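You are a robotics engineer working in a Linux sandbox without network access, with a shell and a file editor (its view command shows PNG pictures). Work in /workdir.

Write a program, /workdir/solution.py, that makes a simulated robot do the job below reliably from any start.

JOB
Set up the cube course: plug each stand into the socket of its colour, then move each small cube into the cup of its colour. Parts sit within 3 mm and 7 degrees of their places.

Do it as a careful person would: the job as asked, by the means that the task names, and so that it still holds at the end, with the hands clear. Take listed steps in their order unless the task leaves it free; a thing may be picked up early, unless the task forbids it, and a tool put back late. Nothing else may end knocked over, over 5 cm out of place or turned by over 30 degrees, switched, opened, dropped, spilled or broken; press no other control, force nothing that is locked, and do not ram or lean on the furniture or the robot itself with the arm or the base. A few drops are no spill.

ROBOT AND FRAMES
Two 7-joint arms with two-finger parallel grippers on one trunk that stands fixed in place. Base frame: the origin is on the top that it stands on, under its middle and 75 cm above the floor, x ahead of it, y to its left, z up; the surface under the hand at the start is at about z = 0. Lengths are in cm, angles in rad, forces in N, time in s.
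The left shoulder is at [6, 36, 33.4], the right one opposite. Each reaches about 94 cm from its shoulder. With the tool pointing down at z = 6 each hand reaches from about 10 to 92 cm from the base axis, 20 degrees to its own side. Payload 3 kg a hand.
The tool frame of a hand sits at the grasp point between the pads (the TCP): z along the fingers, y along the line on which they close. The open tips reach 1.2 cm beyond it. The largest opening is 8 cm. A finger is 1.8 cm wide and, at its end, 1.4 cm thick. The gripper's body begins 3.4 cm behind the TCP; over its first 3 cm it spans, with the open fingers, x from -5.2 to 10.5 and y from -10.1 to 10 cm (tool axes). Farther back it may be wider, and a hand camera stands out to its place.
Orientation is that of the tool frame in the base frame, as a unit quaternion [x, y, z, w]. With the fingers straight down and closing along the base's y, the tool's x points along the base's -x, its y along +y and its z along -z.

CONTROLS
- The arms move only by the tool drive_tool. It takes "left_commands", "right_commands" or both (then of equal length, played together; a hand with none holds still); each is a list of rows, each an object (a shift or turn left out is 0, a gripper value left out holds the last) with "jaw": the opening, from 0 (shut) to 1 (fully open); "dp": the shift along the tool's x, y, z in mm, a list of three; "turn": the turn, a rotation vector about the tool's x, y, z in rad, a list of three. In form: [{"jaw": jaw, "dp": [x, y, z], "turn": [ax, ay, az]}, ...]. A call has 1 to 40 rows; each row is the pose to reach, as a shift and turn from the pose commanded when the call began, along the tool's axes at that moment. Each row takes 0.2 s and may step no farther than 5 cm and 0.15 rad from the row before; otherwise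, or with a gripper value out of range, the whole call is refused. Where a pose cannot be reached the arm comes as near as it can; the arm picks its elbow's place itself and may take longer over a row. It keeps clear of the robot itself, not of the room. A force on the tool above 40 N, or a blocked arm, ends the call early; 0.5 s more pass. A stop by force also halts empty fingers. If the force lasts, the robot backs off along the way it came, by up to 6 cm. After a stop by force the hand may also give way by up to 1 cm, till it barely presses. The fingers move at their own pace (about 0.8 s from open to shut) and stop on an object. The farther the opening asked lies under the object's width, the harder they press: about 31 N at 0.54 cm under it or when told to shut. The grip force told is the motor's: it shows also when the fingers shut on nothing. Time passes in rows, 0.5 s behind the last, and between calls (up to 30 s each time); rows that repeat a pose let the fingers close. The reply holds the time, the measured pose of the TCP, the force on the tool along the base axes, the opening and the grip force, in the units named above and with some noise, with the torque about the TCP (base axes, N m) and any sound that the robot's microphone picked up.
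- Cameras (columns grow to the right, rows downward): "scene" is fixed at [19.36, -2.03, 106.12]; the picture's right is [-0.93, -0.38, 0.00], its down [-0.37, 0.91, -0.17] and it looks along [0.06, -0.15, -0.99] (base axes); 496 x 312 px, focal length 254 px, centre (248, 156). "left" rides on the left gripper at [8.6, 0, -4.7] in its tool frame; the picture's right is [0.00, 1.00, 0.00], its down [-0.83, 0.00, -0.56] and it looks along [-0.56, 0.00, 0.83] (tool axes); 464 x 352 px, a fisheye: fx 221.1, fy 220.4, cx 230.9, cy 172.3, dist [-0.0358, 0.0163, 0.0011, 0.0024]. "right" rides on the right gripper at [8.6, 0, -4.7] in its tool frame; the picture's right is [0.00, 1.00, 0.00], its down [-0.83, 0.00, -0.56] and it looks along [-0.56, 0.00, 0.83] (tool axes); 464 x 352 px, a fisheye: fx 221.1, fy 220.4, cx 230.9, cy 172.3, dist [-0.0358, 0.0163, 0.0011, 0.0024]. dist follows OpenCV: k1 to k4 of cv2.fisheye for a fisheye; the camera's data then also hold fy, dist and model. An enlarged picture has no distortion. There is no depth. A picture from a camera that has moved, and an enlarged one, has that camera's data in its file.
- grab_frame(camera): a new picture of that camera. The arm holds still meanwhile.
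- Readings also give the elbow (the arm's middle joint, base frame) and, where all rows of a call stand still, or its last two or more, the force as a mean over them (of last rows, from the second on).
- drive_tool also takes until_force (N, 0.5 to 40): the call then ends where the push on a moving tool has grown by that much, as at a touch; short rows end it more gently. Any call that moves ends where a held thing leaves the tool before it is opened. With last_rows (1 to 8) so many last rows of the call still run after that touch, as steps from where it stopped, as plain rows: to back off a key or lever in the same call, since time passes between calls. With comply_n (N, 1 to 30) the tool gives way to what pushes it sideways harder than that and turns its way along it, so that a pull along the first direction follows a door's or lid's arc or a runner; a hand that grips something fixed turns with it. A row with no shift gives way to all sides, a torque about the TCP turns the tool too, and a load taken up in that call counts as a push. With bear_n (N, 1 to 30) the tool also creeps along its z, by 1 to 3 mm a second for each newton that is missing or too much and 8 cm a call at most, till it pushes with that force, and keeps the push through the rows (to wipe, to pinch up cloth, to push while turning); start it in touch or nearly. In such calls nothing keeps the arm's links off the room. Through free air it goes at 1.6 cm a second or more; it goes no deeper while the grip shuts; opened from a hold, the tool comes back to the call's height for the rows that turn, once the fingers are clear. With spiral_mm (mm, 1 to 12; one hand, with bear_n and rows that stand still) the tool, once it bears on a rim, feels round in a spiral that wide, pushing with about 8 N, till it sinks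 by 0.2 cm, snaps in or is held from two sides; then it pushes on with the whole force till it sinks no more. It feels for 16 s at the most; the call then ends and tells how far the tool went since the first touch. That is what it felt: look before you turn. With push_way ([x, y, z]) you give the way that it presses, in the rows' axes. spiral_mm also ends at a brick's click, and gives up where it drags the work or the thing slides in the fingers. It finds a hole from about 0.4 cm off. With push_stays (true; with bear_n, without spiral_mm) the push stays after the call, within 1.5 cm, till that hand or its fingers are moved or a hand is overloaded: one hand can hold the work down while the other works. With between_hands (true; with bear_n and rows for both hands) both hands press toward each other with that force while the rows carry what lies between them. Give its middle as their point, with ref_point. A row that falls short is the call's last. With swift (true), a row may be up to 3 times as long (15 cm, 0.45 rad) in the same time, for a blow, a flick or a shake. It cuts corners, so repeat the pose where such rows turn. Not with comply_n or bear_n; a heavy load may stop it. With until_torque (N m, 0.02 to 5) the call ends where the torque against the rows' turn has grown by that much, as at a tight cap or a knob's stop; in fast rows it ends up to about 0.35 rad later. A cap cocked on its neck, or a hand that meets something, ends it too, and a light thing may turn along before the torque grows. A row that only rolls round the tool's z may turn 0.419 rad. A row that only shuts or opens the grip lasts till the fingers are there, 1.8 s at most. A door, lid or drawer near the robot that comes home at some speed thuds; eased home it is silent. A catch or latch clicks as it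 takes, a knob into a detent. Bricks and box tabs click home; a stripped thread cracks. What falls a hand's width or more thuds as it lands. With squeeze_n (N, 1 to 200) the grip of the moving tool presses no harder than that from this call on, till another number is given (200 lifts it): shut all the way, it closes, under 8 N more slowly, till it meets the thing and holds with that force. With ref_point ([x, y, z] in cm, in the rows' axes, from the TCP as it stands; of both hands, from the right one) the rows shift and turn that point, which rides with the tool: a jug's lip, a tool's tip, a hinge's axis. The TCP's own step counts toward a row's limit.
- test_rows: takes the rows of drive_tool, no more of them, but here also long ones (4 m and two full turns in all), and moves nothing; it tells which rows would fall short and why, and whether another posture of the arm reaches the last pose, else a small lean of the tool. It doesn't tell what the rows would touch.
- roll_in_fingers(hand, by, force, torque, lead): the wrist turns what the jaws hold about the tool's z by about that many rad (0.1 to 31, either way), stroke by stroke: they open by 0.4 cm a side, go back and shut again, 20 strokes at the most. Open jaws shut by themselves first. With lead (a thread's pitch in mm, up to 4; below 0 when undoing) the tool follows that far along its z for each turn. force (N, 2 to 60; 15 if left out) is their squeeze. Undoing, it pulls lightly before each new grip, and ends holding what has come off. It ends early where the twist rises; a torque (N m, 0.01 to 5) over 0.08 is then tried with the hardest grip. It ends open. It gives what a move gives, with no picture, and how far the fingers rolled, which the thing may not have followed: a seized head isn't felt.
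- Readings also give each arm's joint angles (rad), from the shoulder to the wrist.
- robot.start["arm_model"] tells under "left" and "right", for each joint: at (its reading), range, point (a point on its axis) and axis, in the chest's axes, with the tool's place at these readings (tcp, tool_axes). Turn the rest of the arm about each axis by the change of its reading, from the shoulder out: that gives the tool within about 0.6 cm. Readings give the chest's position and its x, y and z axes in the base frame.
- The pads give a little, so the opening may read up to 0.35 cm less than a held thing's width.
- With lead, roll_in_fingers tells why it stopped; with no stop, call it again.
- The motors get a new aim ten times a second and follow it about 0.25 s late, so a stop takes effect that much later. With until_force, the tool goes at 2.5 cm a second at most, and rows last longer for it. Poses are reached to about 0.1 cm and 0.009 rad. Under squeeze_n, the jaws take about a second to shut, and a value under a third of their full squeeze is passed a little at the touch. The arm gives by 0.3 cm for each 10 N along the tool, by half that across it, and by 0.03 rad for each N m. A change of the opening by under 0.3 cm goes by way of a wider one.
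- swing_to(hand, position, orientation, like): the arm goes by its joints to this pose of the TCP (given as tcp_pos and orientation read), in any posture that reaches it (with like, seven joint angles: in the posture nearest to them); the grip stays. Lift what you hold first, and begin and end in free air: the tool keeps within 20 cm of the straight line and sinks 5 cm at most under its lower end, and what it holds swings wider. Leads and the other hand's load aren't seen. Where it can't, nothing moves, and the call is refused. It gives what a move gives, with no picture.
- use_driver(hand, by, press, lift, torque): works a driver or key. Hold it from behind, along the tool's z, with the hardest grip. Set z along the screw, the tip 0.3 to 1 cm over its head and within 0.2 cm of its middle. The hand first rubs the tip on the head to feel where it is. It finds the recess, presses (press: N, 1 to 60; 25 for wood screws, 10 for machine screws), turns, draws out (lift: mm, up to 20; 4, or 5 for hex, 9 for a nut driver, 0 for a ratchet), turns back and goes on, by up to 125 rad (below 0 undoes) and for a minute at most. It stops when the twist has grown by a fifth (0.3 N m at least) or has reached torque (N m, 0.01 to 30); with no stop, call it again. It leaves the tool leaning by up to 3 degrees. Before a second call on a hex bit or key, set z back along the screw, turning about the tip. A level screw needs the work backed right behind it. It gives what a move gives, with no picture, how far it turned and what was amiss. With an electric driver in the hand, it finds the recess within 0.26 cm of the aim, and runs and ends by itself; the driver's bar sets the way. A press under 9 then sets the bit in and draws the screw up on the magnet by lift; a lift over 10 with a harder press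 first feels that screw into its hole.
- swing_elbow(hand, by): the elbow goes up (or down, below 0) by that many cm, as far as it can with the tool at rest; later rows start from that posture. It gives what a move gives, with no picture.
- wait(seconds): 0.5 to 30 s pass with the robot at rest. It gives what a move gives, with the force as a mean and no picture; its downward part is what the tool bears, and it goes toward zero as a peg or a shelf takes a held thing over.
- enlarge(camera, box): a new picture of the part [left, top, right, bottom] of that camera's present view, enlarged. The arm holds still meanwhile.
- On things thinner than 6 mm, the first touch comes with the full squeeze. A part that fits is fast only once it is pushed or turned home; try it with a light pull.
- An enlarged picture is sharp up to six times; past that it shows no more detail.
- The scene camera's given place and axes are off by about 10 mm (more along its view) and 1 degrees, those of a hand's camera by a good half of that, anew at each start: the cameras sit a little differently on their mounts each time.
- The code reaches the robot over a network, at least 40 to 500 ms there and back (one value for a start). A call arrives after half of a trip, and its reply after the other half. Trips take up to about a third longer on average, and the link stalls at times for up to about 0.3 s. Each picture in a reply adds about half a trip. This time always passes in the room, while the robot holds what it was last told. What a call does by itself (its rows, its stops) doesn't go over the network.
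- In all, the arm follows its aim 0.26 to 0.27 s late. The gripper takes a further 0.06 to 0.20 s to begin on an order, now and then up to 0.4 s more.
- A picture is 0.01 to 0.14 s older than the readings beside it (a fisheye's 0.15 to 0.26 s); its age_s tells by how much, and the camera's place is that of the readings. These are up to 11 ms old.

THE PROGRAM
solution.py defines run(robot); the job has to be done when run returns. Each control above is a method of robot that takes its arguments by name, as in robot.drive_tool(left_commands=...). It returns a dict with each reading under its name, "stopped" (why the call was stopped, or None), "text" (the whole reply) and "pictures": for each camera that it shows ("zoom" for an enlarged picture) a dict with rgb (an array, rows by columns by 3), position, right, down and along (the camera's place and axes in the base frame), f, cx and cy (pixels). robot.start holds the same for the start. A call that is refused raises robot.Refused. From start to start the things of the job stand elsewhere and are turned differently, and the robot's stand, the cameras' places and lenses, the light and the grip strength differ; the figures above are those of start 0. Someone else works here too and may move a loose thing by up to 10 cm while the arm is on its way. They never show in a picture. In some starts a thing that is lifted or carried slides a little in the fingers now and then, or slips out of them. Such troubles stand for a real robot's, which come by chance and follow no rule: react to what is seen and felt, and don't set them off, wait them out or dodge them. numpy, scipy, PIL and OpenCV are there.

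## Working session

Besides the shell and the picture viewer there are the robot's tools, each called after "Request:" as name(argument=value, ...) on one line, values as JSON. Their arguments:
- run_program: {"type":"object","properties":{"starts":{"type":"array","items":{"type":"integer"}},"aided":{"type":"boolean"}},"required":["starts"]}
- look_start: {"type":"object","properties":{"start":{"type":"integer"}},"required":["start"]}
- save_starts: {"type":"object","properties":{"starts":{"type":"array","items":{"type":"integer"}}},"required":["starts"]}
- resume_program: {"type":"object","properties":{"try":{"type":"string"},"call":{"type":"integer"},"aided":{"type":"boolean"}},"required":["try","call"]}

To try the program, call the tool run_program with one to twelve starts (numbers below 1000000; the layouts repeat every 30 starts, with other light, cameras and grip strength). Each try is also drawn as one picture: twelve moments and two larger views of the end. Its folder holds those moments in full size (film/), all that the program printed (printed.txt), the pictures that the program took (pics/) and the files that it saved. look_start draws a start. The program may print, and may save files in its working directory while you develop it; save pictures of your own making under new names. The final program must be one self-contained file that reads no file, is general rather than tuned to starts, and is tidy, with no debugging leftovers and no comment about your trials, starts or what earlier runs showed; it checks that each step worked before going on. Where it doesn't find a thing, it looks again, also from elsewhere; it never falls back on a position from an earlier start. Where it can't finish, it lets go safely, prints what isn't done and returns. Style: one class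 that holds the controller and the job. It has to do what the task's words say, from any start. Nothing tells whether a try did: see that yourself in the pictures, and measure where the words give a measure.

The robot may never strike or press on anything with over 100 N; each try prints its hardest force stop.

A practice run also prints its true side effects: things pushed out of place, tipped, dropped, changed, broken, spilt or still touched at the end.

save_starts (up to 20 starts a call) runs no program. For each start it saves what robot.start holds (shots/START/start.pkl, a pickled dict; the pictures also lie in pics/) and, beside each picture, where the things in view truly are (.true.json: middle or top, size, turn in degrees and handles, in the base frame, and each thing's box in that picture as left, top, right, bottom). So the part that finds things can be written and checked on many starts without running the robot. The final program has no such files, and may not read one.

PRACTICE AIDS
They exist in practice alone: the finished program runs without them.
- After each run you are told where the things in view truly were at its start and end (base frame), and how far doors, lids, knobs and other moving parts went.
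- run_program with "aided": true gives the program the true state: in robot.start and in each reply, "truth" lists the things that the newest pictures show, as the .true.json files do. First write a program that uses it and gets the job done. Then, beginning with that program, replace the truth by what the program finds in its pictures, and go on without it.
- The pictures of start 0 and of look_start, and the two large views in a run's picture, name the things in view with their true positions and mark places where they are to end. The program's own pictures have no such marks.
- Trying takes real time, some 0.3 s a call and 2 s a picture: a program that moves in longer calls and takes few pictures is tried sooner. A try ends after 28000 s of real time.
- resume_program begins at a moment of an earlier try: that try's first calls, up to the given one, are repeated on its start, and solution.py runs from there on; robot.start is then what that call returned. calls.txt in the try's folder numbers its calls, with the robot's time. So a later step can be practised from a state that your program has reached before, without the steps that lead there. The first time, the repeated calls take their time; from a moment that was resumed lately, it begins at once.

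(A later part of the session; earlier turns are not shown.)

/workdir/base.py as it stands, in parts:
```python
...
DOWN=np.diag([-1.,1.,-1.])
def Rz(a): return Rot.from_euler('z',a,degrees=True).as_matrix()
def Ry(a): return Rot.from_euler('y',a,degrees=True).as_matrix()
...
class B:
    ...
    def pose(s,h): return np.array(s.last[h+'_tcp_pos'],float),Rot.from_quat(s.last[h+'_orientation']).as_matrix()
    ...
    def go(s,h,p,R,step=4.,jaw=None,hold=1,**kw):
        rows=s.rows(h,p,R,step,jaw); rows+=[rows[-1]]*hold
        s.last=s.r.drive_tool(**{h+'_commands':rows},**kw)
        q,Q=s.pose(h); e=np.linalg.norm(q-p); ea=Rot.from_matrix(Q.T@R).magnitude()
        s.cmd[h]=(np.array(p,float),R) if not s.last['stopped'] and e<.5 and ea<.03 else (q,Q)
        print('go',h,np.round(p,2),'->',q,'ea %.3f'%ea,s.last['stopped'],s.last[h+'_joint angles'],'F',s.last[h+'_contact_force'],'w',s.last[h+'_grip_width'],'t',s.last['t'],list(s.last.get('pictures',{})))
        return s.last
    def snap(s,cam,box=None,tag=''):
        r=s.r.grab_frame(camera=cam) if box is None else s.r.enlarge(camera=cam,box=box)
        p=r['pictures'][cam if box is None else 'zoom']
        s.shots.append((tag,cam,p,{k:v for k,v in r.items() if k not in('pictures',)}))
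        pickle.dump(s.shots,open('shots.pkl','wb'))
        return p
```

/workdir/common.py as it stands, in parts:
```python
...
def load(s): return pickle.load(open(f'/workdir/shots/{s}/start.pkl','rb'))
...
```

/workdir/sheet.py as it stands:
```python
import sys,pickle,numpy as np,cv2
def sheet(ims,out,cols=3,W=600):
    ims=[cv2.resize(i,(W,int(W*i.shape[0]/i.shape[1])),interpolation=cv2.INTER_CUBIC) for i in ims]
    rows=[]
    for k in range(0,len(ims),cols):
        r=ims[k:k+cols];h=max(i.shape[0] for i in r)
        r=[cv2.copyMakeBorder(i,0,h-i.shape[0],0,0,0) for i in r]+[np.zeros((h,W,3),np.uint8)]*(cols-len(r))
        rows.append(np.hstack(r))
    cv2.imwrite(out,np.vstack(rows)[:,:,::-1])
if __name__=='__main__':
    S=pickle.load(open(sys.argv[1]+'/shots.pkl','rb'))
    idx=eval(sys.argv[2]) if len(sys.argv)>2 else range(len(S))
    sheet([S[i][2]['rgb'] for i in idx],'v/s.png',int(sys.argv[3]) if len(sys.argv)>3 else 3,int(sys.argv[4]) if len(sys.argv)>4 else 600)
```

View /workdir/v/s.png

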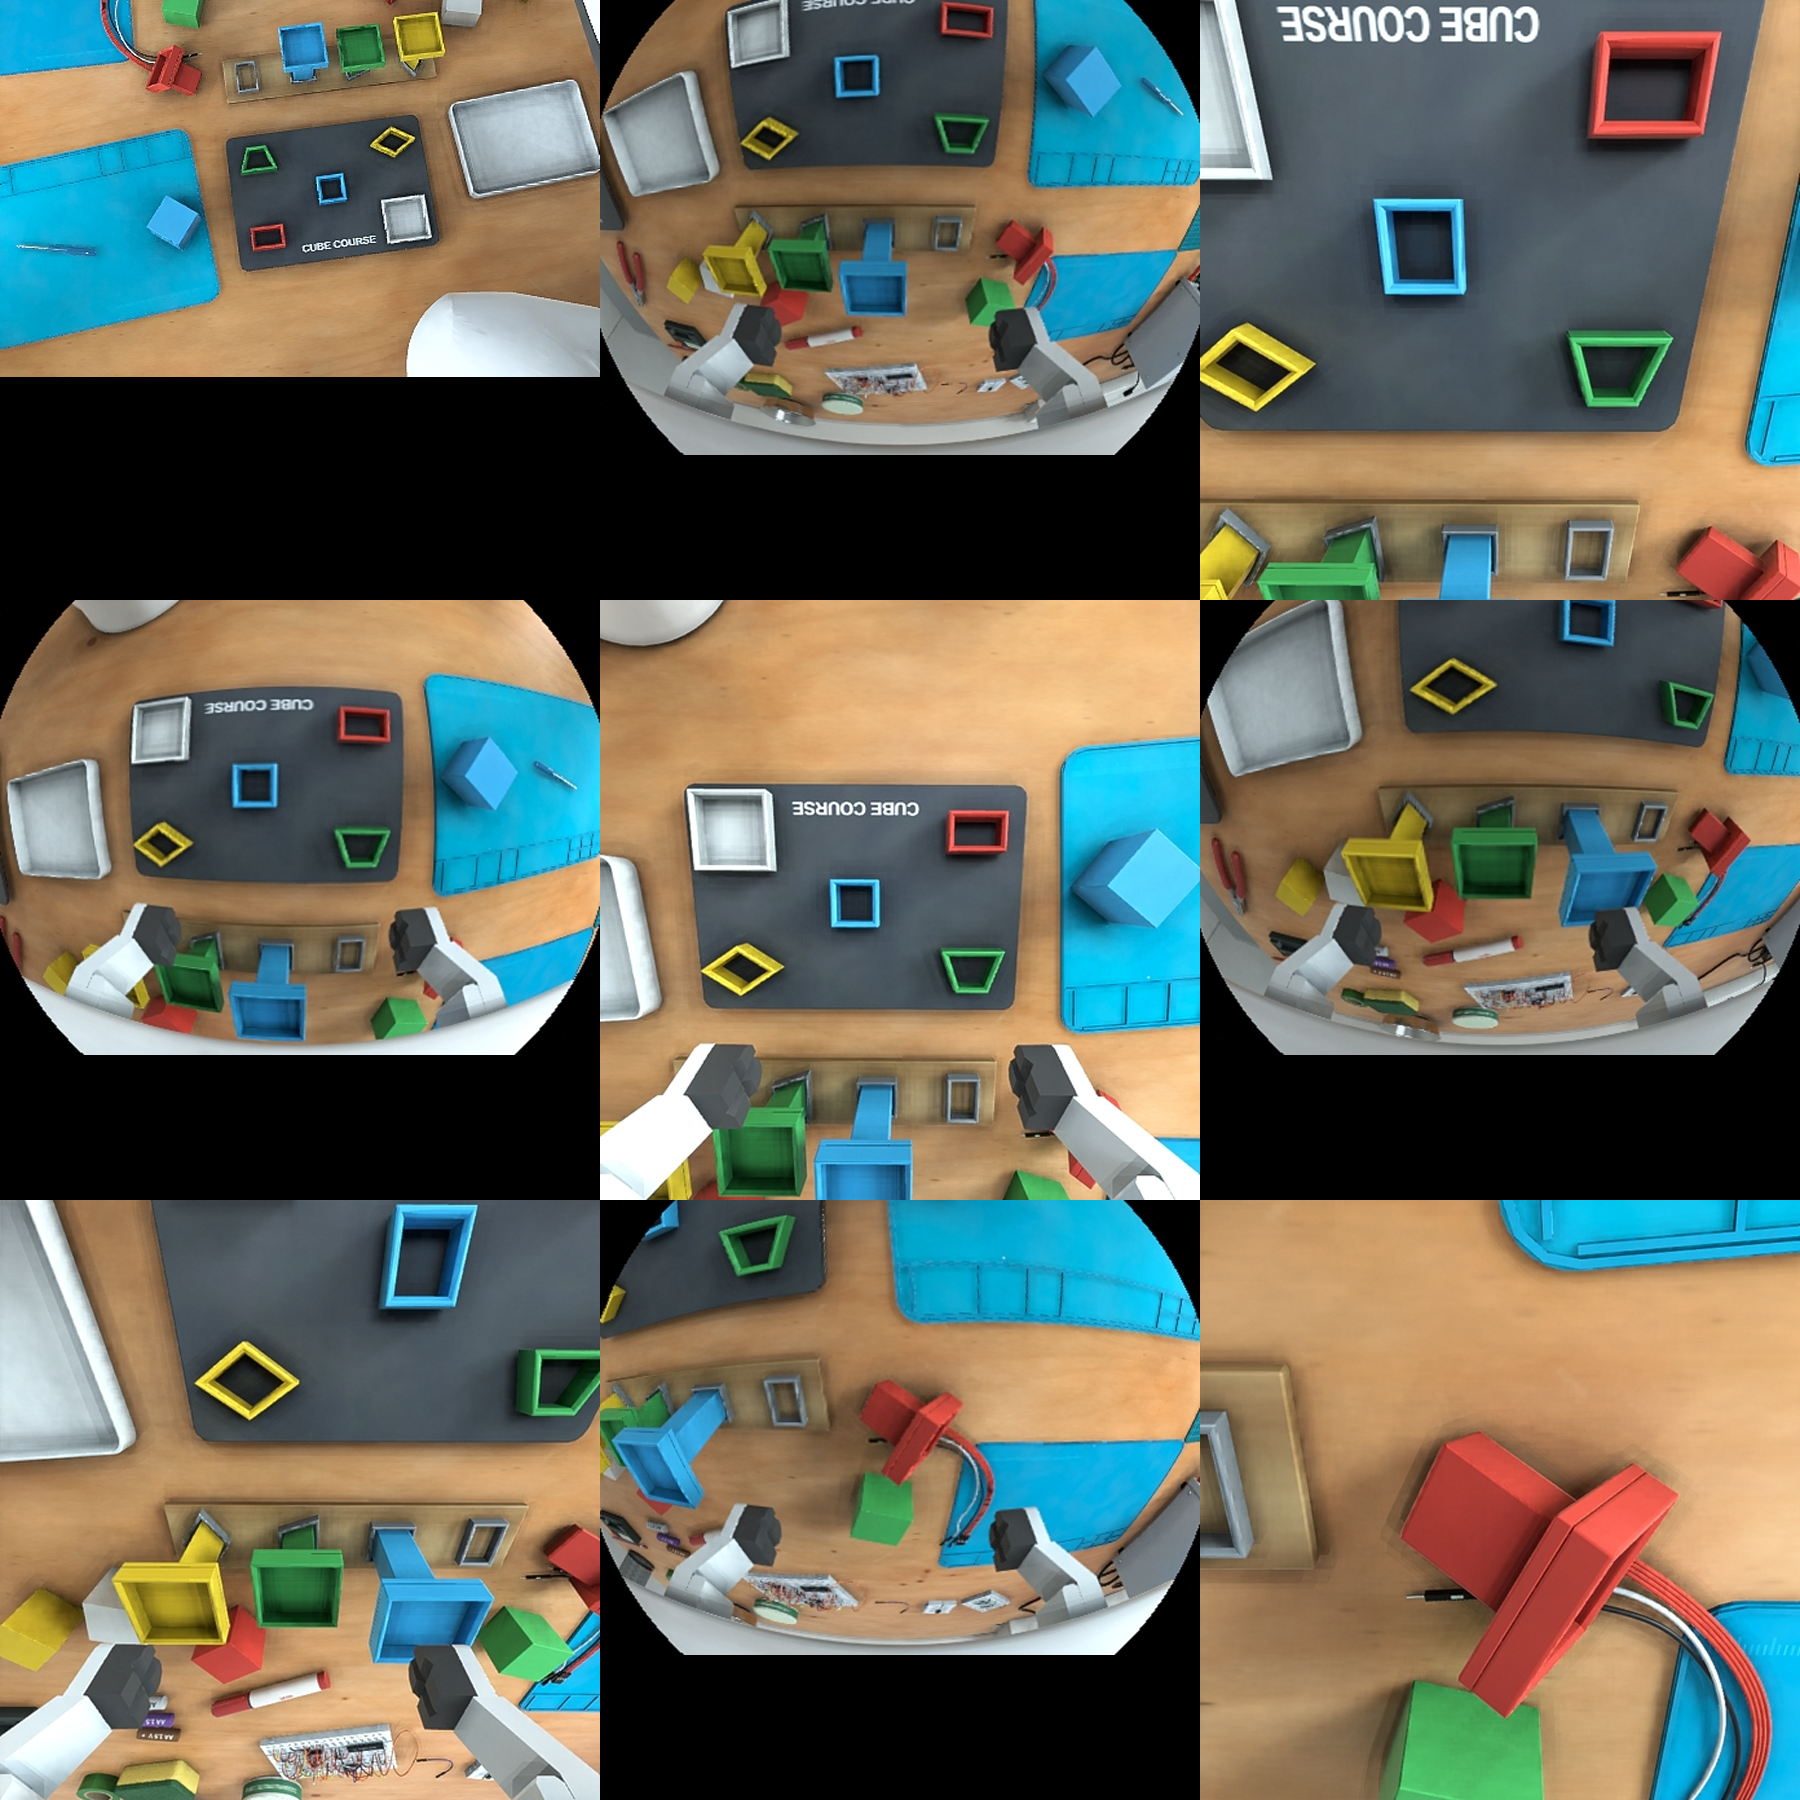

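```bash
cd /workdir; cat >> base.py <<'E'
    def zoom_at(s,cam,P,half,tag=''):
        p,R=s.pose(cam); d=R.T@(np.array(P)-p)-np.array([8.6,0,-4.7])
        x,y,z=d[1],d@[-.827,0,-.562],d@[-.562,0,.827]
        r=np.hypot(x,y);th=np.arctan2(r,z);th*=1-.0358*th*th+.0163*th**4
        u,v=231+221*x/r*th,172+221*y/r*th; h=221*half/np.linalg.norm(d)
        box=[int(max(0,u-h)),int(max(0,v-h)),int(min(464,u+h)),int(min(352,v+h))]
        return s.snap(cam,box,tag)
    def look(s,h,P,dist,yaw,lean):
        R=Rz(yaw)@Ry(lean)@DOWN
        c=np.array(P)-dist*(R@np.array([-.562,0,.827]))
        s.go(h,c-R@np.array([8.6,0,-4.7]),R,hold=3)
    def test(s,h,poses):
        p0,R0=s.cmd[h]
        return s.r.test_rows(**{h+'_commands':[{'dp':list(10*R0.T@(np.array(t)-p0)),'turn':list(Rot.from_matrix(R0.T@R).as_rotvec())} for t,R in poses]})
E
cat > e2.py <<'E'
import time
def run(robot):
    b=B(robot)
    t0=time.time()
    b.go('right',[40,-70,35],DOWN)
    b.go('left',[35,-10,25],DOWN)
    r=b.test('left',[([35,-10,20],DOWN)]); print({k:v for k,v in r.items()})
    for t in ([45,-35,7],[45,-35,18],[50,-35,3],[55,-30,3],[60,-15,3],[20,-30,4],[34,-30,7],[20,-10,4],[16,1,3],[40,-45,3]):
      o=[]
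      for y in (0,90,-90,179,-179):
        r=b.test('left',[([t[0],t[1],20],Rz(y/2)@DOWN),(t,Rz(y)@DOWN)])
        o.append(r['text'].split('(')[-1][:70] if 'short' in r['text'] else 'ok')
      print(t,o)
    print(r, time.time()-t0)
    C=np.array([29,-22.5,1.5])
    for yaw,lean in ((0,34),(0,5),(-70,20),(70,20),(-110,5),(-170,20)):
        b.look('left',C,27,yaw,lean)
        b.snap('left',None,'full')
        b.zoom_at('left',C,13,'board')
        for d in ([4.5,7.6,0],[4.5,-7.6,0],[-4.5,7.6,0],[-4.5,-7.6,0],[0,0,0]):
            b.zoom_at('left',C+d,4.5,'sock')
    print(time.time()-t0)
    for yaw,lean in ((-90,-10),(0,-15),(0,15),(-50,0)):
        b.look('left',[43.5,-24.5,4],27,yaw,lean)
        for y in (-14.9,-21.3,-27.7,-34.1):
            b.zoom_at('left',[43.5,y,4.5],5.5,'stand')
        b.zoom_at('left',[44.4,-7.1,2],4.5,'red')
    b.snap('left',[60,200,230,352],'finger');b.snap('left',[230,200,400,352],'finger')
E
cat base.py e2.py > solution.py
```

```text
(no output)
```

Request:
run_program(starts=[2])

```text
start 2: the program ran to its end; ended at 49 s after 127 calls; force stops 0; side effects: none; picture: runs/005_start2/film.png
truly, at the start (base frame, cm): small cube middle [48.9, -40.8, 2.0], turned -15.0 degrees; cube stand middle [44.4, -7.1, 1.8], turned -25.0 degrees; small cube middle [53.3, -33.5, 2.0], turned 33.0 degrees; cube stand middle [43.5, -21.3, 4.8], turned -90.0 degrees; small blue cube middle [27.5, -5.0, 2.2], turned 142.0 degrees; cube stand middle [43.5, -27.7, 3.6], turned 180.0 degrees; small cube middle [53.1, -8.8, 2.0], turned 162.0 degrees; cube stand middle [43.5, -34.1, 4.2], turned 0.0 degrees; small cube middle [51.4, -49.0, 2.0], turned 132.0 degrees; white jumper wire middle [52.1, -2.1,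 0.3]; black jumper wire middle [52.3, -2.0, 0.3]; spare ribbon cable middle [51.5, -1.2, 0.3]; four-way jumper socket middle [60.7, -0.5, 0.3], turned -10.0 degrees; cube tray middle [32.0, -45.0, 1.0], turned -86.0 degrees; link wire middle [75.2, -14.9, 1.7]; stand holder middle [43.5, -24.5, 0.7], turned -90.0 degrees
truly, at the end (base frame, cm): small cube middle [48.9, -40.8, 2.0], turned -15.0 degrees; cube stand middle [44.4, -7.1, 1.8], turned -25.0 degrees; small cube middle [53.3, -33.5, 2.0], turned 33.0 degrees; cube stand middle [43.5, -21.3, 4.8], turned -90.0 degrees; small blue cube middle [27.5, -5.0, 2.2], turned 142.0 degrees; cube stand middle [43.5, -27.7, 3.6], turned 180.0 degrees; small cube middle [53.1, -8.8, 2.0], turned 162.0 degrees; cube stand middle [43.5, -34.1, 4.2], turned 0.0 degrees; small cube middle [51.4, -49.0, 2.0], turned 132.0 degrees; stand holder middle [43.5, -24.5, 0.7], turned -90.0 degrees; course plate middle [29.0, -22.5, 1.3], turned -90.0 degrees; jumper pin middle [47.3, -8.8, 0.1], turned -86.0 degrees; white jumper wire middle [52.1, -2.1, 0.3]; black jumper wire middle [52.3, -2.0, 0.3]; spare ribbon cable middle [51.5, -1.2, 0.3]; marker pen middle [63.0, -31.0, 0.9], turned -65.0 degrees
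truly, parts that move: parts scale tare button slides from 0 (shut) to 2 (open) mm: -0 at the start, -0 to -0 on the way, -0 at the end
the robot's body; short by 0.8 cm and 0.087 ", 'ok']
[16, 1, 3] ['ok', 'ok', 'ok', "row 2: the arm would meet the robot's body; short by 17.0 cm and 1.553", 'ok']
[40, -45, 3] ['row 1: the arm is stretched; short by 7.9 cm and 0.0 rad; no clear pos', 'row 1: the arm is stretched; short by 7.9 cm and 0.175 rad; no clear p', 'row 1: the arm is stretched; short by 7.9 cm and 0.175 rad; no clear p', '1 is at the shoulder); short by 9.1 cm and 0.384 rad; no clear posture', 'row 1: the arm is stretched; short by 8.0 cm and 0.332 rad; no clear p']
{'stopped': None, 'text': 'left hand would fall short: row 1, 2 (row 1: the arm is stretched; short by 8.0 cm and 0.332 rad; no clear posture reaches the last pose from here)', 'left hand would fall short': 'row 1, 2 (row 1: the arm is stretched; short by 8.0 cm and 0.332 rad; no clear posture reaches the last pose from here)', 'pictures': {}} 26.516478061676025
go left [ 33.41 -22.5   19.79] -> [ 33.48 -22.48  19.78] ea 0.005 None [0.768, 0.651, 0.29, 1.515, 0.337, 1.33, 0.89] F [0.7, -0.5, -0.3] w 8.02 t 9.0 []
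go left [ 23.99 -22.5   19.63] -> [ 24.02 -22.46  19.59] ea 0.005 None [1.047, 0.37, 0.222, 1.941, 0.002, 0.867, 1.251] F [0.5, -0.3, 0.6] w 8.02 t 11.6 []
go left [ 28.95 -22.36  20.31] -> [ 28.93 -22.34  20.26] ea 0.004 None [0.918, 0.613, 0.354, 1.52, -0.194, 1.4, 0.094] F [0.6, 0.5, 0.8] w 8.02 t 15.6 []
go left [ 28.95 -22.64  20.31] -> [ 28.98 -22.58  20.33] ea 0.004 None [1.047, 0.312, 0.129, 2.086, 0.401, 0.527, 2.059] F [-0.7, 0.1, -0.8] w 8.02 t 21.4 []
go left [ 30.71 -17.79  19.63] -> [ 30.72 -17.75  19.62] ea 0.003 None [0.77, 0.349, 0.405, 1.988, -0.246, 0.908, -0.604] F [0.5, -0.7, 0.0] w 8.02 t 28.4 []
go left [ 29.15 -22.47  20.31] -> [ 29.12 -22.41  20.34] ea 0.003 None [0.843, 0.417, 0.463, 1.908, -0.681, 0.932, -1.264] F [-0.9, 0.4, -0.2] w 8.02 t 32.4 []
84.73557329177856
go left [ 43.5  -14.96  20.22] -> [ 43.48 -14.97  20.13] ea 0.004 None [0.553, 0.372, 0.384, 2.0, -0.054, 0.658, -0.627] F [-0.2, -0.4, -0.2] w 8.02 t 37.0 []
go left [ 32.59 -24.5   19.33] -> [ 32.56 -24.51  19.34] ea 0.004 None [1.236, 0.454, -0.04, 1.84, -0.321, 0.78, 1.421] F [0.4, 0.7, -0.5] w 8.02 t 41.5 []
go left [ 41.71 -24.5   22.73] -> [ 41.73 -24.45  22.7 ] ea 0.005 None [0.892, 0.675, 0.124, 1.339, 0.15, 1.278, 0.935] F [-0.9, 1.1, -0.5] w 8.02 t 44.5 []
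go left [ 39.27 -19.46  21.63] -> [ 39.23 -19.4   21.64] ea 0.002 None [0.845, 0.422, 0.206, 1.805, -0.101, 0.927, 0.22] F [-0.1, -0.5, 0.8] w 8.02 t 48.0 []
```

```bash
cd /workdir; cut -c1-260 runs/005_start2/printed.txt | sed -n 3,13p; python3 sheet.py runs/005_start2 '[8,9,10,11,12,13,30,31,32,42,43,44,45,46,47,48,49,50,62,63]' 5 380
```

```text
{'stopped': None, 'text': 'every row is in reach', 'every row is in reach': '', 'pictures': {}}
[45, -35, 7] ['row 1: the arm is stretched; short by 0.6 cm and 0.0 rad; no clear pos', 'row 1: the arm is stretched; short by 0.6 cm and 0.017 rad; no clear p', 'row 1: the arm is stretched; short by 0.6 cm and 0.017 rad; no clear p', '1 is at the shoulder); 
[45, -35, 18] ['row 1: the arm is stretched; short by 0.6 cm and 0.0 rad; no clear pos', 'row 1: the arm is stretched; short by 0.6 cm and 0.017 rad; no clear p', 'row 1: the arm is stretched; short by 0.6 cm and 0.017 rad; no clear p', '1 is at the shoulder);
[50, -35, 3] ['row 1: the arm is stretched; short by 3.1 cm and 0.0 rad; no clear pos', 'row 1: the arm is stretched; short by 3.1 cm and 0.087 rad; no clear p', 'row 1: the arm is stretched; short by 3.1 cm and 0.087 rad; no clear p', '1 is at the shoulder); 
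[55, -30, 3] ['row 1: the arm is stretched; short by 1.8 cm and 0.0 rad; no clear pos', 'row 1: the arm is stretched; short by 1.8 cm and 0.052 rad; no clear p', 'row 1: the arm is stretched; short by 1.8 cm and 0.052 rad; no clear p', '1 is at the shoulder); 
[60, -15, 3] ['ok', 'ok', 'ok', '1 is at the shoulder); short by 14.3 cm and 1.309 rad; another posture', 'ok']
[20, -30, 4] ['row 1: the arm would meet the other arm; short by 3.2 cm and 0.0 rad; ', 'row 1: the arm would meet the other arm; short by 5.6 cm and 0.175 rad', 'row 1: the arm would meet the other arm; short by 2.1 cm and 0.07 rad;', 'row 1: the arm would me
[34, -30, 7] ['ok', 'row 2: the arm would meet the other arm; short by 6.7 cm and 0.401 rad', 'ok', "row 1: the arm would meet the robot's body; short by 2.3 cm and 0.175 ", 'ok']
[20, -10, 4] ['ok', "row 2: the arm would meet the robot's body; short by 1.0 cm and 0.052 ", 'ok', "row 1: the arm would meet the robot's body; short by 0.8 cm and 0.087 ", 'ok']
[16, 1, 3] ['ok', 'ok', 'ok', "row 2: the arm would meet the robot's body; short by 17.0 cm and 1.553", 'ok']
[40, -45, 3] ['row 1: the arm is stretched; short by 7.9 cm and 0.0 rad; no clear pos', 'row 1: the arm is stretched; short by 7.9 cm and 0.175 rad; no clear p', 'row 1: the arm is stretched; short by 7.9 cm and 0.175 rad; no clear p', '1 is at the shoulder); 
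```

View /workdir/v/s.png

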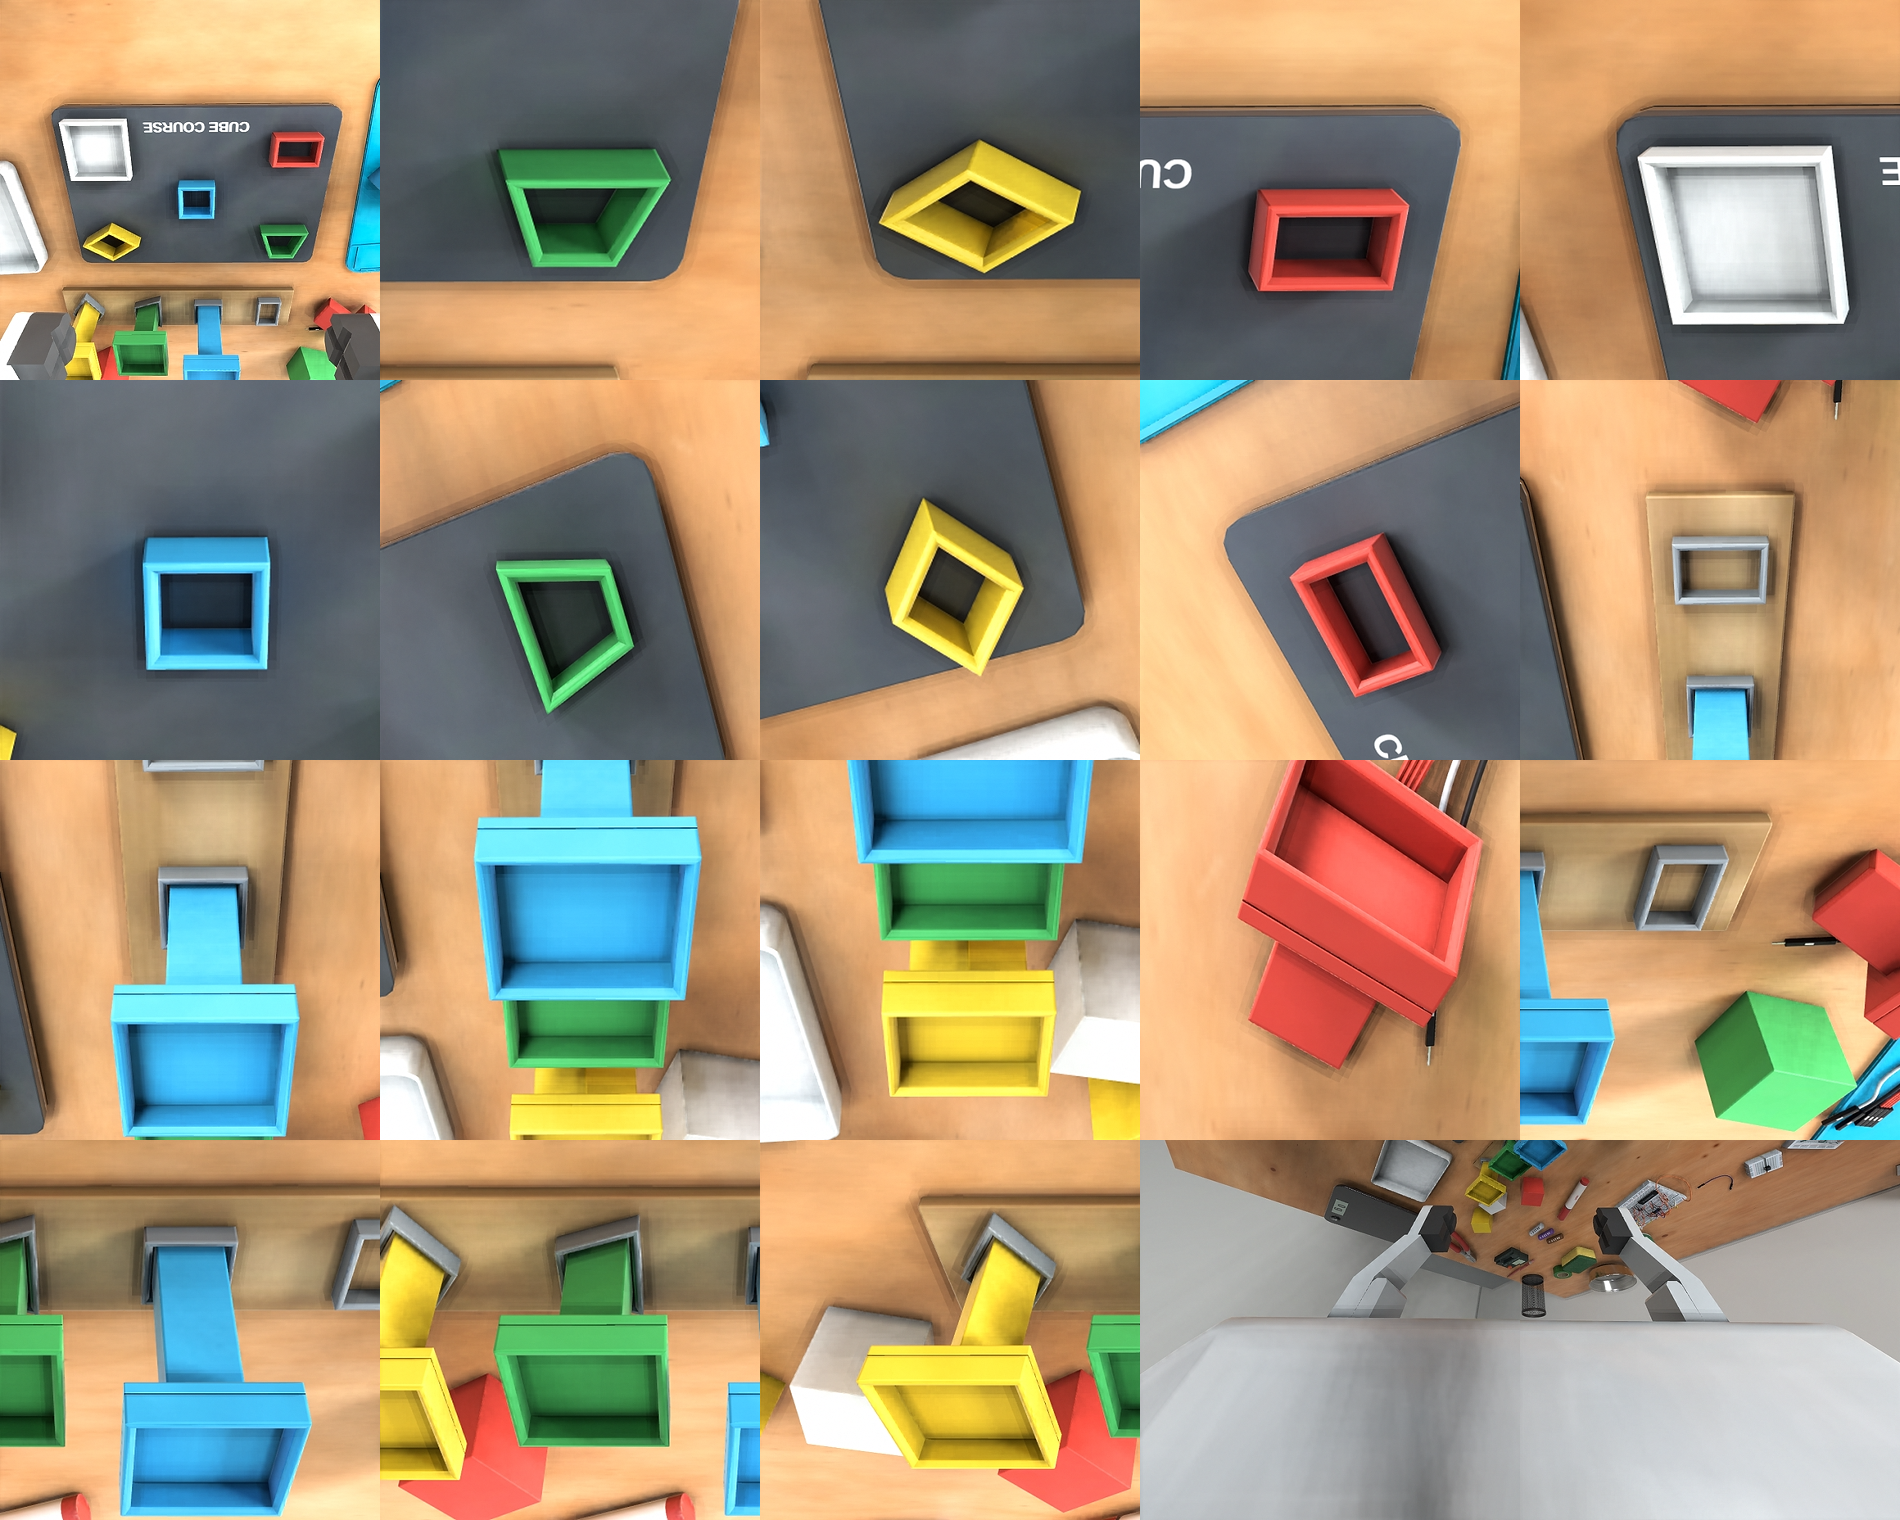

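```bash
cd /workdir; ls runs/005_start2/film; python3 -c "
import cv2,glob,pickle,numpy as np
f=sorted(glob.glob('runs/005_start2/film/*'))
im=cv2.imread('runs/005_start2/film.png');print(im.shape, cv2.imread(f[0]).shape)
a=cv2.imread(f[5]);
S=pickle.load(open('runs/005_start2/shots.pkl','rb'))
z=S[9][2]['rgb'][170:290,130:290,::-1]; z=cv2.resize(z,(a.shape[0]*4//3,a.shape[0]),interpolation=cv2.INTER_NEAREST)
cv2.imwrite('v/s.png',np.vstack([np.hstack([a,z]),cv2.resize(im[-im.shape[0]*2//5:],(a.shape[1]+z.shape[1],int((a.shape[1]+z.shape[1])*im.shape[0]*.4/im.shape[1])))]))
print(S[9][2]['rgb'][176:192,250].tolist())
"
```

```text
00_0s.png
01_5s.png
02_5s.png
03_12s.png
04_21s.png
05_28s.png
06_28s.png
07_37s.png
08_42s.png
09_48s.png
10_48s.png
11_49s.png
(1000, 1280, 3) (400, 640, 3)
[[49, 55, 59], [49, 55, 58], [47, 53, 57], [45, 50, 54], [37, 45, 45], [31, 49, 39], [35, 69, 45], [42, 91, 54], [42, 103, 56], [44, 110, 58], [45, 113, 59], [46, 116, 60], [49, 119, 63], [48, 118, 62], [51, 122, 66], [52, 124, 67]]
```

View /workdir/v/s.png

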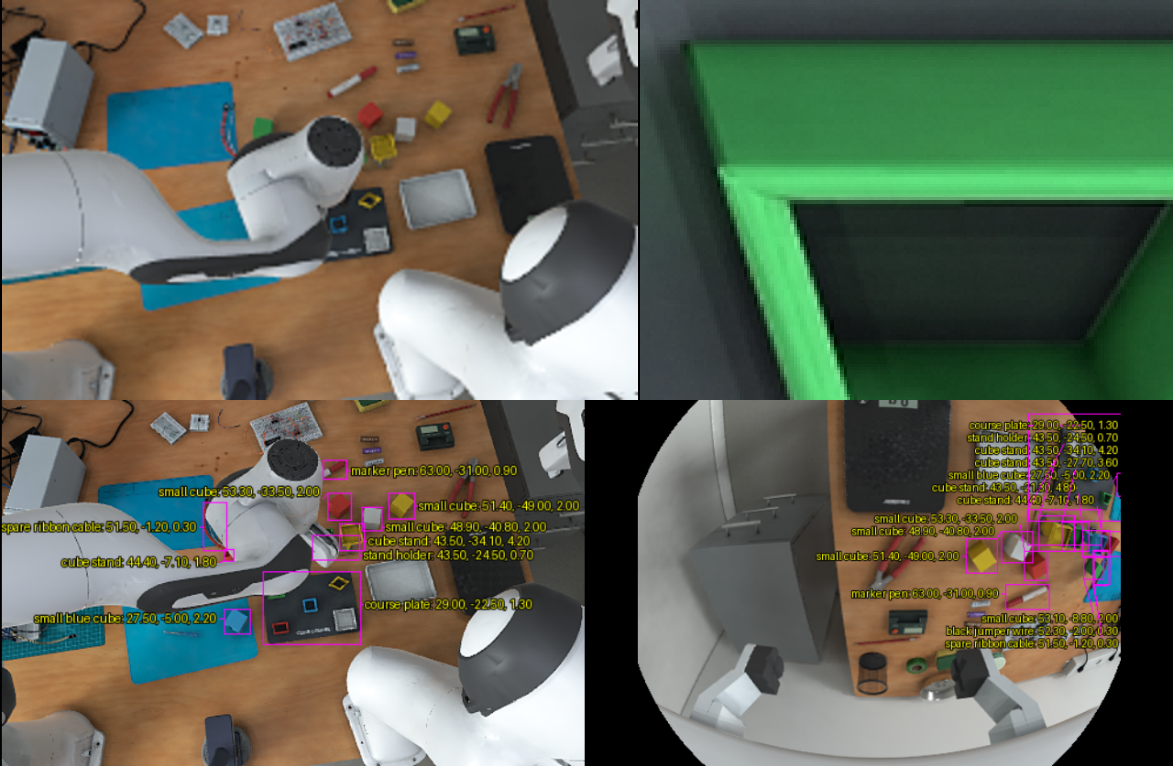

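```bash
cd /workdir; cat > fit0.py <<'E'
import numpy as np,cv2,pickle
from scipy.spatial import ConvexHull
from scipy.spatial.transform import Rotation as Rot
from scipy.optimize import least_squares
from scipy.ndimage import map_coordinates,gaussian_filter1d
def offset(poly,d):
    poly=np.asarray(poly,float);e=np.roll(poly,-1,0)-poly;n=np.c_[e[:,1],-e[:,0]];n/=np.linalg.norm(n,axis=1)[:,None]
    m=np.roll(n,1,0);return poly+d*(n+m)/(1+(n*m).sum(1))[:,None]
def at(poly,z): return np.c_[poly,np.full(len(poly),z)]
def loop(P): return np.stack([P,np.roll(P,-1,0)],1)
def posts(A,B): return np.stack([A,B],1)
def rect(a,b): return np.array([[-a,-b],[a,-b],[a,b],[-a,b]])/2
def ring(hole,w,z0,z1,c,d,zo=None):
    zo=z0 if zo is None else zo
    L=[at(offset(hole,w),zo),at(offset(hole,w),z1),at(offset(hole,c),z1),at(hole,z1-d),at(hole,z0)]
    E=np.concatenate([loop(l) for l in L]+[posts(L[0],L[1]),posts(L[3],L[4])])
    S=[np.concatenate([l[[i,(i+1)%4]] for l in L]) for i in range(4)]
    return E,S
def halfs(S):
    out=[]
    for s in S:
        q=ConvexHull(s).equations; q=q[np.unique(q.round(5),axis=0,return_index=True)[1]]; out.append(q)
    K=max(len(q) for q in out)
    return np.array([np.vstack([q,np.tile(q[0],(K-len(q),1))]) for q in out])
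def hit(H,o,D):
    num=-(H[...,:3]@o+H[...,3]);den=np.einsum('skj,nj->nsk',H[...,:3],D);den=np.where(abs(den)<1e-12,1e-12,den)
    t=num/den;a=np.where(den<0,t,-1e9).max(2);b=np.where(den>0,t,1e9).min(2)
    return np.where((a<b)&(b>0),a,np.inf).min(1)
def cam(p,x):
    R=np.array([p['right'],p['down'],p['along']]).T;R=Rot.from_matrix(R).as_matrix()
    return p['position']+R@x[:3],R@Rot.from_rotvec(x[3:6]).as_matrix()
def proj(p,x,P):
    o,R=cam(p,x);q=(P-o)@R;s=1+(x[6] if len(x)>6 else 0)
    return q[...,:2]/q[...,2:]*p['f']*s+[p['cx'],p['cy']]
def rays(p,x,uv):
    o,R=cam(p,x);s=1+(x[6] if len(x)>6 else 0);return np.c_[(uv-[p['cx'],p['cy']])/p['f']/s,np.ones(len(uv))]@R.T
def measure(p,x,E,S,rng,chan,occ=None,silonly=True):
    H=halfs(S);o,R=cam(p,x);ei=[];tt=[]
    for i,e in enumerate(E):
        n=max(1,int(np.linalg.norm(e[1]-e[0])/.2));ei+=[i]*n;tt+=list(.1+.8*(np.arange(n)+.5)/n)
    ei=np.array(ei);tt=np.array(tt);P=E[ei,0]+tt[:,None]*(E[ei,1]-E[ei,0])
    uv=proj(p,x,P);d=proj(p,x,E[ei,1])-proj(p,x,E[ei,0]);n=np.c_[d[:,1],-d[:,0]];n/=np.linalg.norm(n,axis=1)[:,None]+1e-9
    vis=hit(H,o,P-o)>.998
    if occ is not None: vis&=hit(occ,o,P-o)>.998
    a=np.isfinite(hit(H,o,rays(p,x,uv+.3*n)));b=np.isfinite(hit(H,o,rays(p,x,uv-.3*n)))
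    n[a]*=-1
    h,w=chan.shape;k=vis&(a!=b)&(uv>rng+3).all(1)&(uv<[w-rng-3,h-rng-3]).all(1)&((P-o)@R[:,2]>1)
    ei,tt,uv,n=ei[k],tt[k],uv[k],n[k]
    s=np.arange(-rng-2,rng+2.01,.25);q=uv[:,None]+s[None,:,None]*n[:,None]
    pr=map_coordinates(chan,[q[...,1],q[...,0]],order=1);g=-gaussian_filter1d(pr,3,axis=1,order=1)*4
    j=g[:,8:-8].argmax(1)+8;r=np.arange(len(j));g0,g1,g2=g[r,j-1],g[r,j],g[r,j+1]
    off=s[j]+.125*np.clip((g0-g2)/(g0-2*g1+g2-1e-9),-2,2);k=g1>3
    return ei[k],tt[k],(uv+off[:,None]*n)[k],n[k]
def chanof(rgb,c):
    r,g,b=rgb.astype(np.float32).transpose(2,0,1)
    return {'red':r-1.5*g+.5*b,'green':g-(r+b)/2,'yellow':(r+g)/2-b+(g-r),'blue':b-r,'white':b}[c]
def draw(p,x,E,S,im):
    H=halfs(S);o,R=cam(p,x)
    for e in E:
        P=e[0]+np.linspace(0,1,30)[:,None]*(e[1]-e[0]);v=hit(H,o,P-o)>.998
        for u in proj(p,x,P[v]): cv2.circle(im,tuple(np.round(u*2+.5).astype(int)),1,(255,0,255),-1)
E
cat > m1.py <<'E'
from fit0 import *
import sheet
S=pickle.load(open('runs/005_start2/shots.pkl','rb'))
par=dict(bx=29.,by=-22.5,yaw=0.,zp=.8,zt=2.6,w=.3,c=.15,d=.15,ra=1.6,rb=2.8,ba=2.1,ya=2.2,yb=3.6,gl=3.2,gs=1.8,gh=2.2,wi=4.2,wz=2.2,ww=.3,
 rx=-4.4,ry=7.6,gx=4.4,gy=7.6,yx=4.4,yy=-7.6,wx=-4.4,wy=-7.6,c0=0,c1=0,c2=0,c3=0,c4=0,c5=0,c6=0)
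keys=list(par)
def model(v,c):
    q=dict(zip(keys,v))
    hole,xy={'red':(rect(q['ra'],q['rb']),(q['rx'],q['ry'])),'blue':(rect(q['ba'],q['ba']),(0,0)),
     'yellow':(np.array([[q['ya'],0],[0,q['yb']],[-q['ya'],0],[0,-q['yb']]])/2,(q['yx'],q['yy'])),
     'green':(np.array([[-q['gh'],-q['gl']],[q['gh'],-q['gs']],[q['gh'],q['gs']],[-q['gh'],q['gl']]])/2,(q['gx'],q['gy'])),
     'white':(rect(q['wi'],q['wi']),(q['wx'],q['wy']))}[c]
    E,So=ring(hole+xy,q['ww'] if c=='white' else q['w'],q['zp'],q['wz'] if c=='white' else q['zt'],q['c'],q['d'])
    if c=='white': So.append(np.r_[at(hole+xy,q['zp']),at(hole+xy,q['zp']+.1)])
    R=Rot.from_euler('z',q['yaw']).as_matrix();t=[q['bx'],q['by'],0]
    return E@R.T+t,[s@R.T+t for s in So]
obs=[(S[i*7+2+j][2],c) for i in range(6) for j,c in enumerate(['green','yellow','red','white','blue'])]
v=np.array([par[k] for k in keys],float);v0=v.copy()
for rng in (30,25,15,8,4,3,2,2):
    M=[measure(p,v[-7:],*model(v,c),rng,chanof(p['rgb'],c)) for p,c in obs]
    def res(v):
        Es={c:model(v,c)[0] for c in ['green','yellow','red','white','blue']};o=[]
        for (p,c),(ei,tt,uv,n) in zip(obs,M):
            E=Es[c];o.append(((proj(p,v[-7:],E[ei,0]+tt[:,None]*(E[ei,1]-E[ei,0]))-uv)*n).sum(1))
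        pr=np.ones(len(v))*.3;pr[-1]=1e5 if rng>3 else 1
        for k in 'cd': pr[keys.index(k)]=1e3 if rng>8 else 1
        pr[keys.index('wi')]=100
        return np.r_[np.concatenate(o),(v-v0)*pr]
    r=least_squares(res,v,loss='cauchy',f_scale=rng/4,x_scale='jac',max_nfev=20);v=r.x;print(rng,np.median(abs(r.fun)),len(r.fun))
print({k:round(float(a),4) for k,a in zip(keys,v)});np.save('v/cal.npy',v[-7:])
ims=[]
for p,c in obs[5:10]+obs[20:25]:
    im=cv2.resize(p['rgb'],None,fx=2,fy=2);draw(p,v[-7:],*model(v,c),im);ims.append(im[150:-150,150:-150])
sheet.sheet(ims,'v/s.png',5,380)
E
python3 m1.py
```

```text
30 1.7029909365541167 2792
25 0.6521376718710439 2706
15 0.680794063281488 3092
8 0.4634202350156278 3039
4 0.3772704946562618 3157
3 0.3512029396804439 3233
2 0.32805776841436096 3205
2 0.3240878300801098 3134
{'bx': 29.0621, 'by': -22.4332, 'yaw': 0.006, 'zp': 1.2374, 'zt': 2.5072, 'w': 0.33, 'c': 0.0956, 'd': 0.1392, 'ra': 1.6088, 'rb': 2.7668, 'ba': 2.192, 'ya': 2.3868, 'yb': 3.5877, 'gl': 2.9885, 'gs': 1.5942, 'gh': 1.998, 'wi': 4.2, 'wz': 2.2708, 'ww': 0.1784, 'rx': -4.2389, 'ry': 7.3321, 'gx': 4.2505, 'gy': 7.3246, 'yx': 4.2386, 'yy': -7.3295, 'wx': -4.2555, 'wy': -7.3505, 'c0': -0.2322, 'c1': -0.3748, 'c2': 0.5902, 'c3': 0.0053, 'c4': -0.0053, 'c5': -0.0038, 'c6': 0.001}
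```

View /workdir/v/s.png

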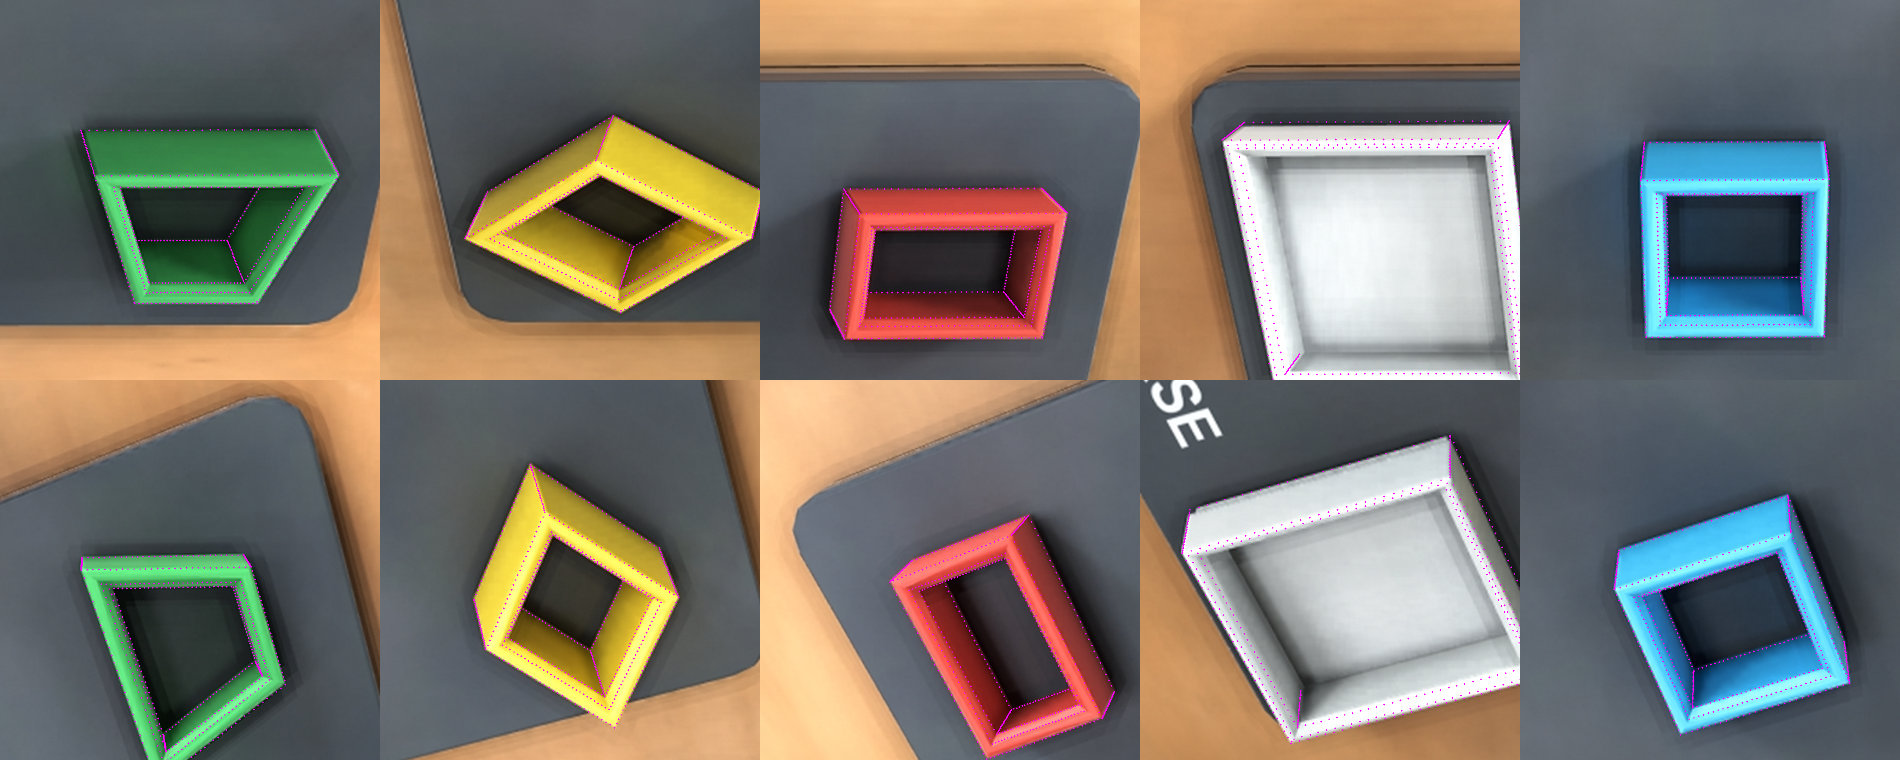

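```bash
cd /workdir; cat > m2.py <<'E'
from fit0 import *
import sheet
S=pickle.load(open('runs/005_start2/shots.pkl','rb'));cal=np.load('v/cal.npy')
par=dict(W=4.7,ch=1.4,cl=.05,bx=43.5,by=-21.3,bz=9.,byaw=0,gx=43.5,gy=-27.7,gz=6.6,gyaw=np.pi/2,yx=43.5,yy=-34.1,yz=7.8,yyaw=np.pi/2,
 rx=44.4,ry=-7.1,rz=1.8,ryaw=np.radians(65),rt=np.radians(65),rl=4.8,rcl=.05)
keys=list(par)
HO={'red':rect(1.6,2.8),'blue':rect(2.2,2.2),'yellow':np.array([[1.2,0],[0,1.8],[-1.2,0],[0,-1.8]]),'green':np.array([[-1,-1.5],[1,-.8],[1,.8],[-1,1.5]])}
def model(v,c,wall=.25,fl=.3):
    q=dict(zip(keys,v));k=c[0];W=q['W'];ch=q['ch']
    E,So=ring(rect(W-2*wall,W-2*wall),wall,-ch+fl,0,.08,.12,-ch)
    So.append(np.r_[at(rect(W,W),-ch),at(rect(W,W),-ch+fl)])
    pg=offset(HO[c],-q['rcl' if c=='red' else 'cl']);L=q['rl'] if c=='red' else q[k+'z']-1.4
    A,B=at(pg,-ch),at(pg,-L);So.append(np.r_[A,B]);E=np.concatenate([E,posts(A,B)]+([loop(B)] if c=='red' else []))
    R=Rot.from_euler('z',q[k+'yaw']).as_matrix();t=np.array([q[k+'x'],q[k+'y'],q[k+'z']])
    if c=='red': R=R@Rot.from_euler('y',q['rt']).as_matrix();t=t+R[:,2]*2.4
    return E@R.T+t,[s@R.T+t for s in So]
obs=[(S[42+i*5+1+j][2],c) for i in range(4) for j,c in enumerate(['blue','green','yellow','red'])]
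v=np.array([par[k] for k in keys],float);v0=v.copy()
for rng in (20,15,8,4,3,2,2):
    M=[measure(p,cal,*model(v,c),rng,chanof(p['rgb'],c),halfs(sum([model(v,o)[1] for o in HO if o!=c],[]))) for p,c in obs]
    def res(v):
        Es={c:model(v,c)[0] for c in HO};o=[]
        for (p,c),(ei,tt,uv,n) in zip(obs,M):
            E=Es[c];o.append(((proj(p,cal,E[ei,0]+tt[:,None]*(E[ei,1]-E[ei,0]))-uv)*n).sum(1))
        return np.r_[np.concatenate(o),(v-v0)*.5]
    r=least_squares(res,v,loss='cauchy',f_scale=rng/4,x_scale='jac',max_nfev=20);v=r.x;print(rng,np.median(abs(r.fun)),len(r.fun))
print({k:round(float(a),3) for k,a in zip(keys,v)})
ims=[]
for i in (0,3,5,6,11,13):
    p,c=obs[i];im=cv2.resize(p['rgb'],None,fx=2,fy=2);draw(p,cal,*model(v,c),im);ims.append(im[70:-70,70:-70])
sheet.sheet(ims,'v/s.png',3,560)
E
python3 m2.py
```

```text
20 0.45137666993118564 1602
15 0.496294028700649 1860
8 0.3665705606748887 1720
4 0.3315374532421167 1720
3 0.31575916471428633 1728
2 0.2887236271674164 1730
2 0.2873057767767796 1730
{'W': 4.552, 'ch': 1.296, 'cl': 0.039, 'bx': 43.552, 'by': -21.343, 'bz': 8.78, 'byaw': 0.004, 'gx': 43.585, 'gy': -27.515, 'gz': 6.468, 'gyaw': 1.576, 'yx': 43.63, 'yy': -33.68, 'yz': 7.638, 'yyaw': 1.577, 'rx': 44.316, 'ry': -7.776, 'rz': 1.837, 'ryaw': 1.139, 'rt': 1.049, 'rl': 4.537, 'rcl': 0.051}
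```

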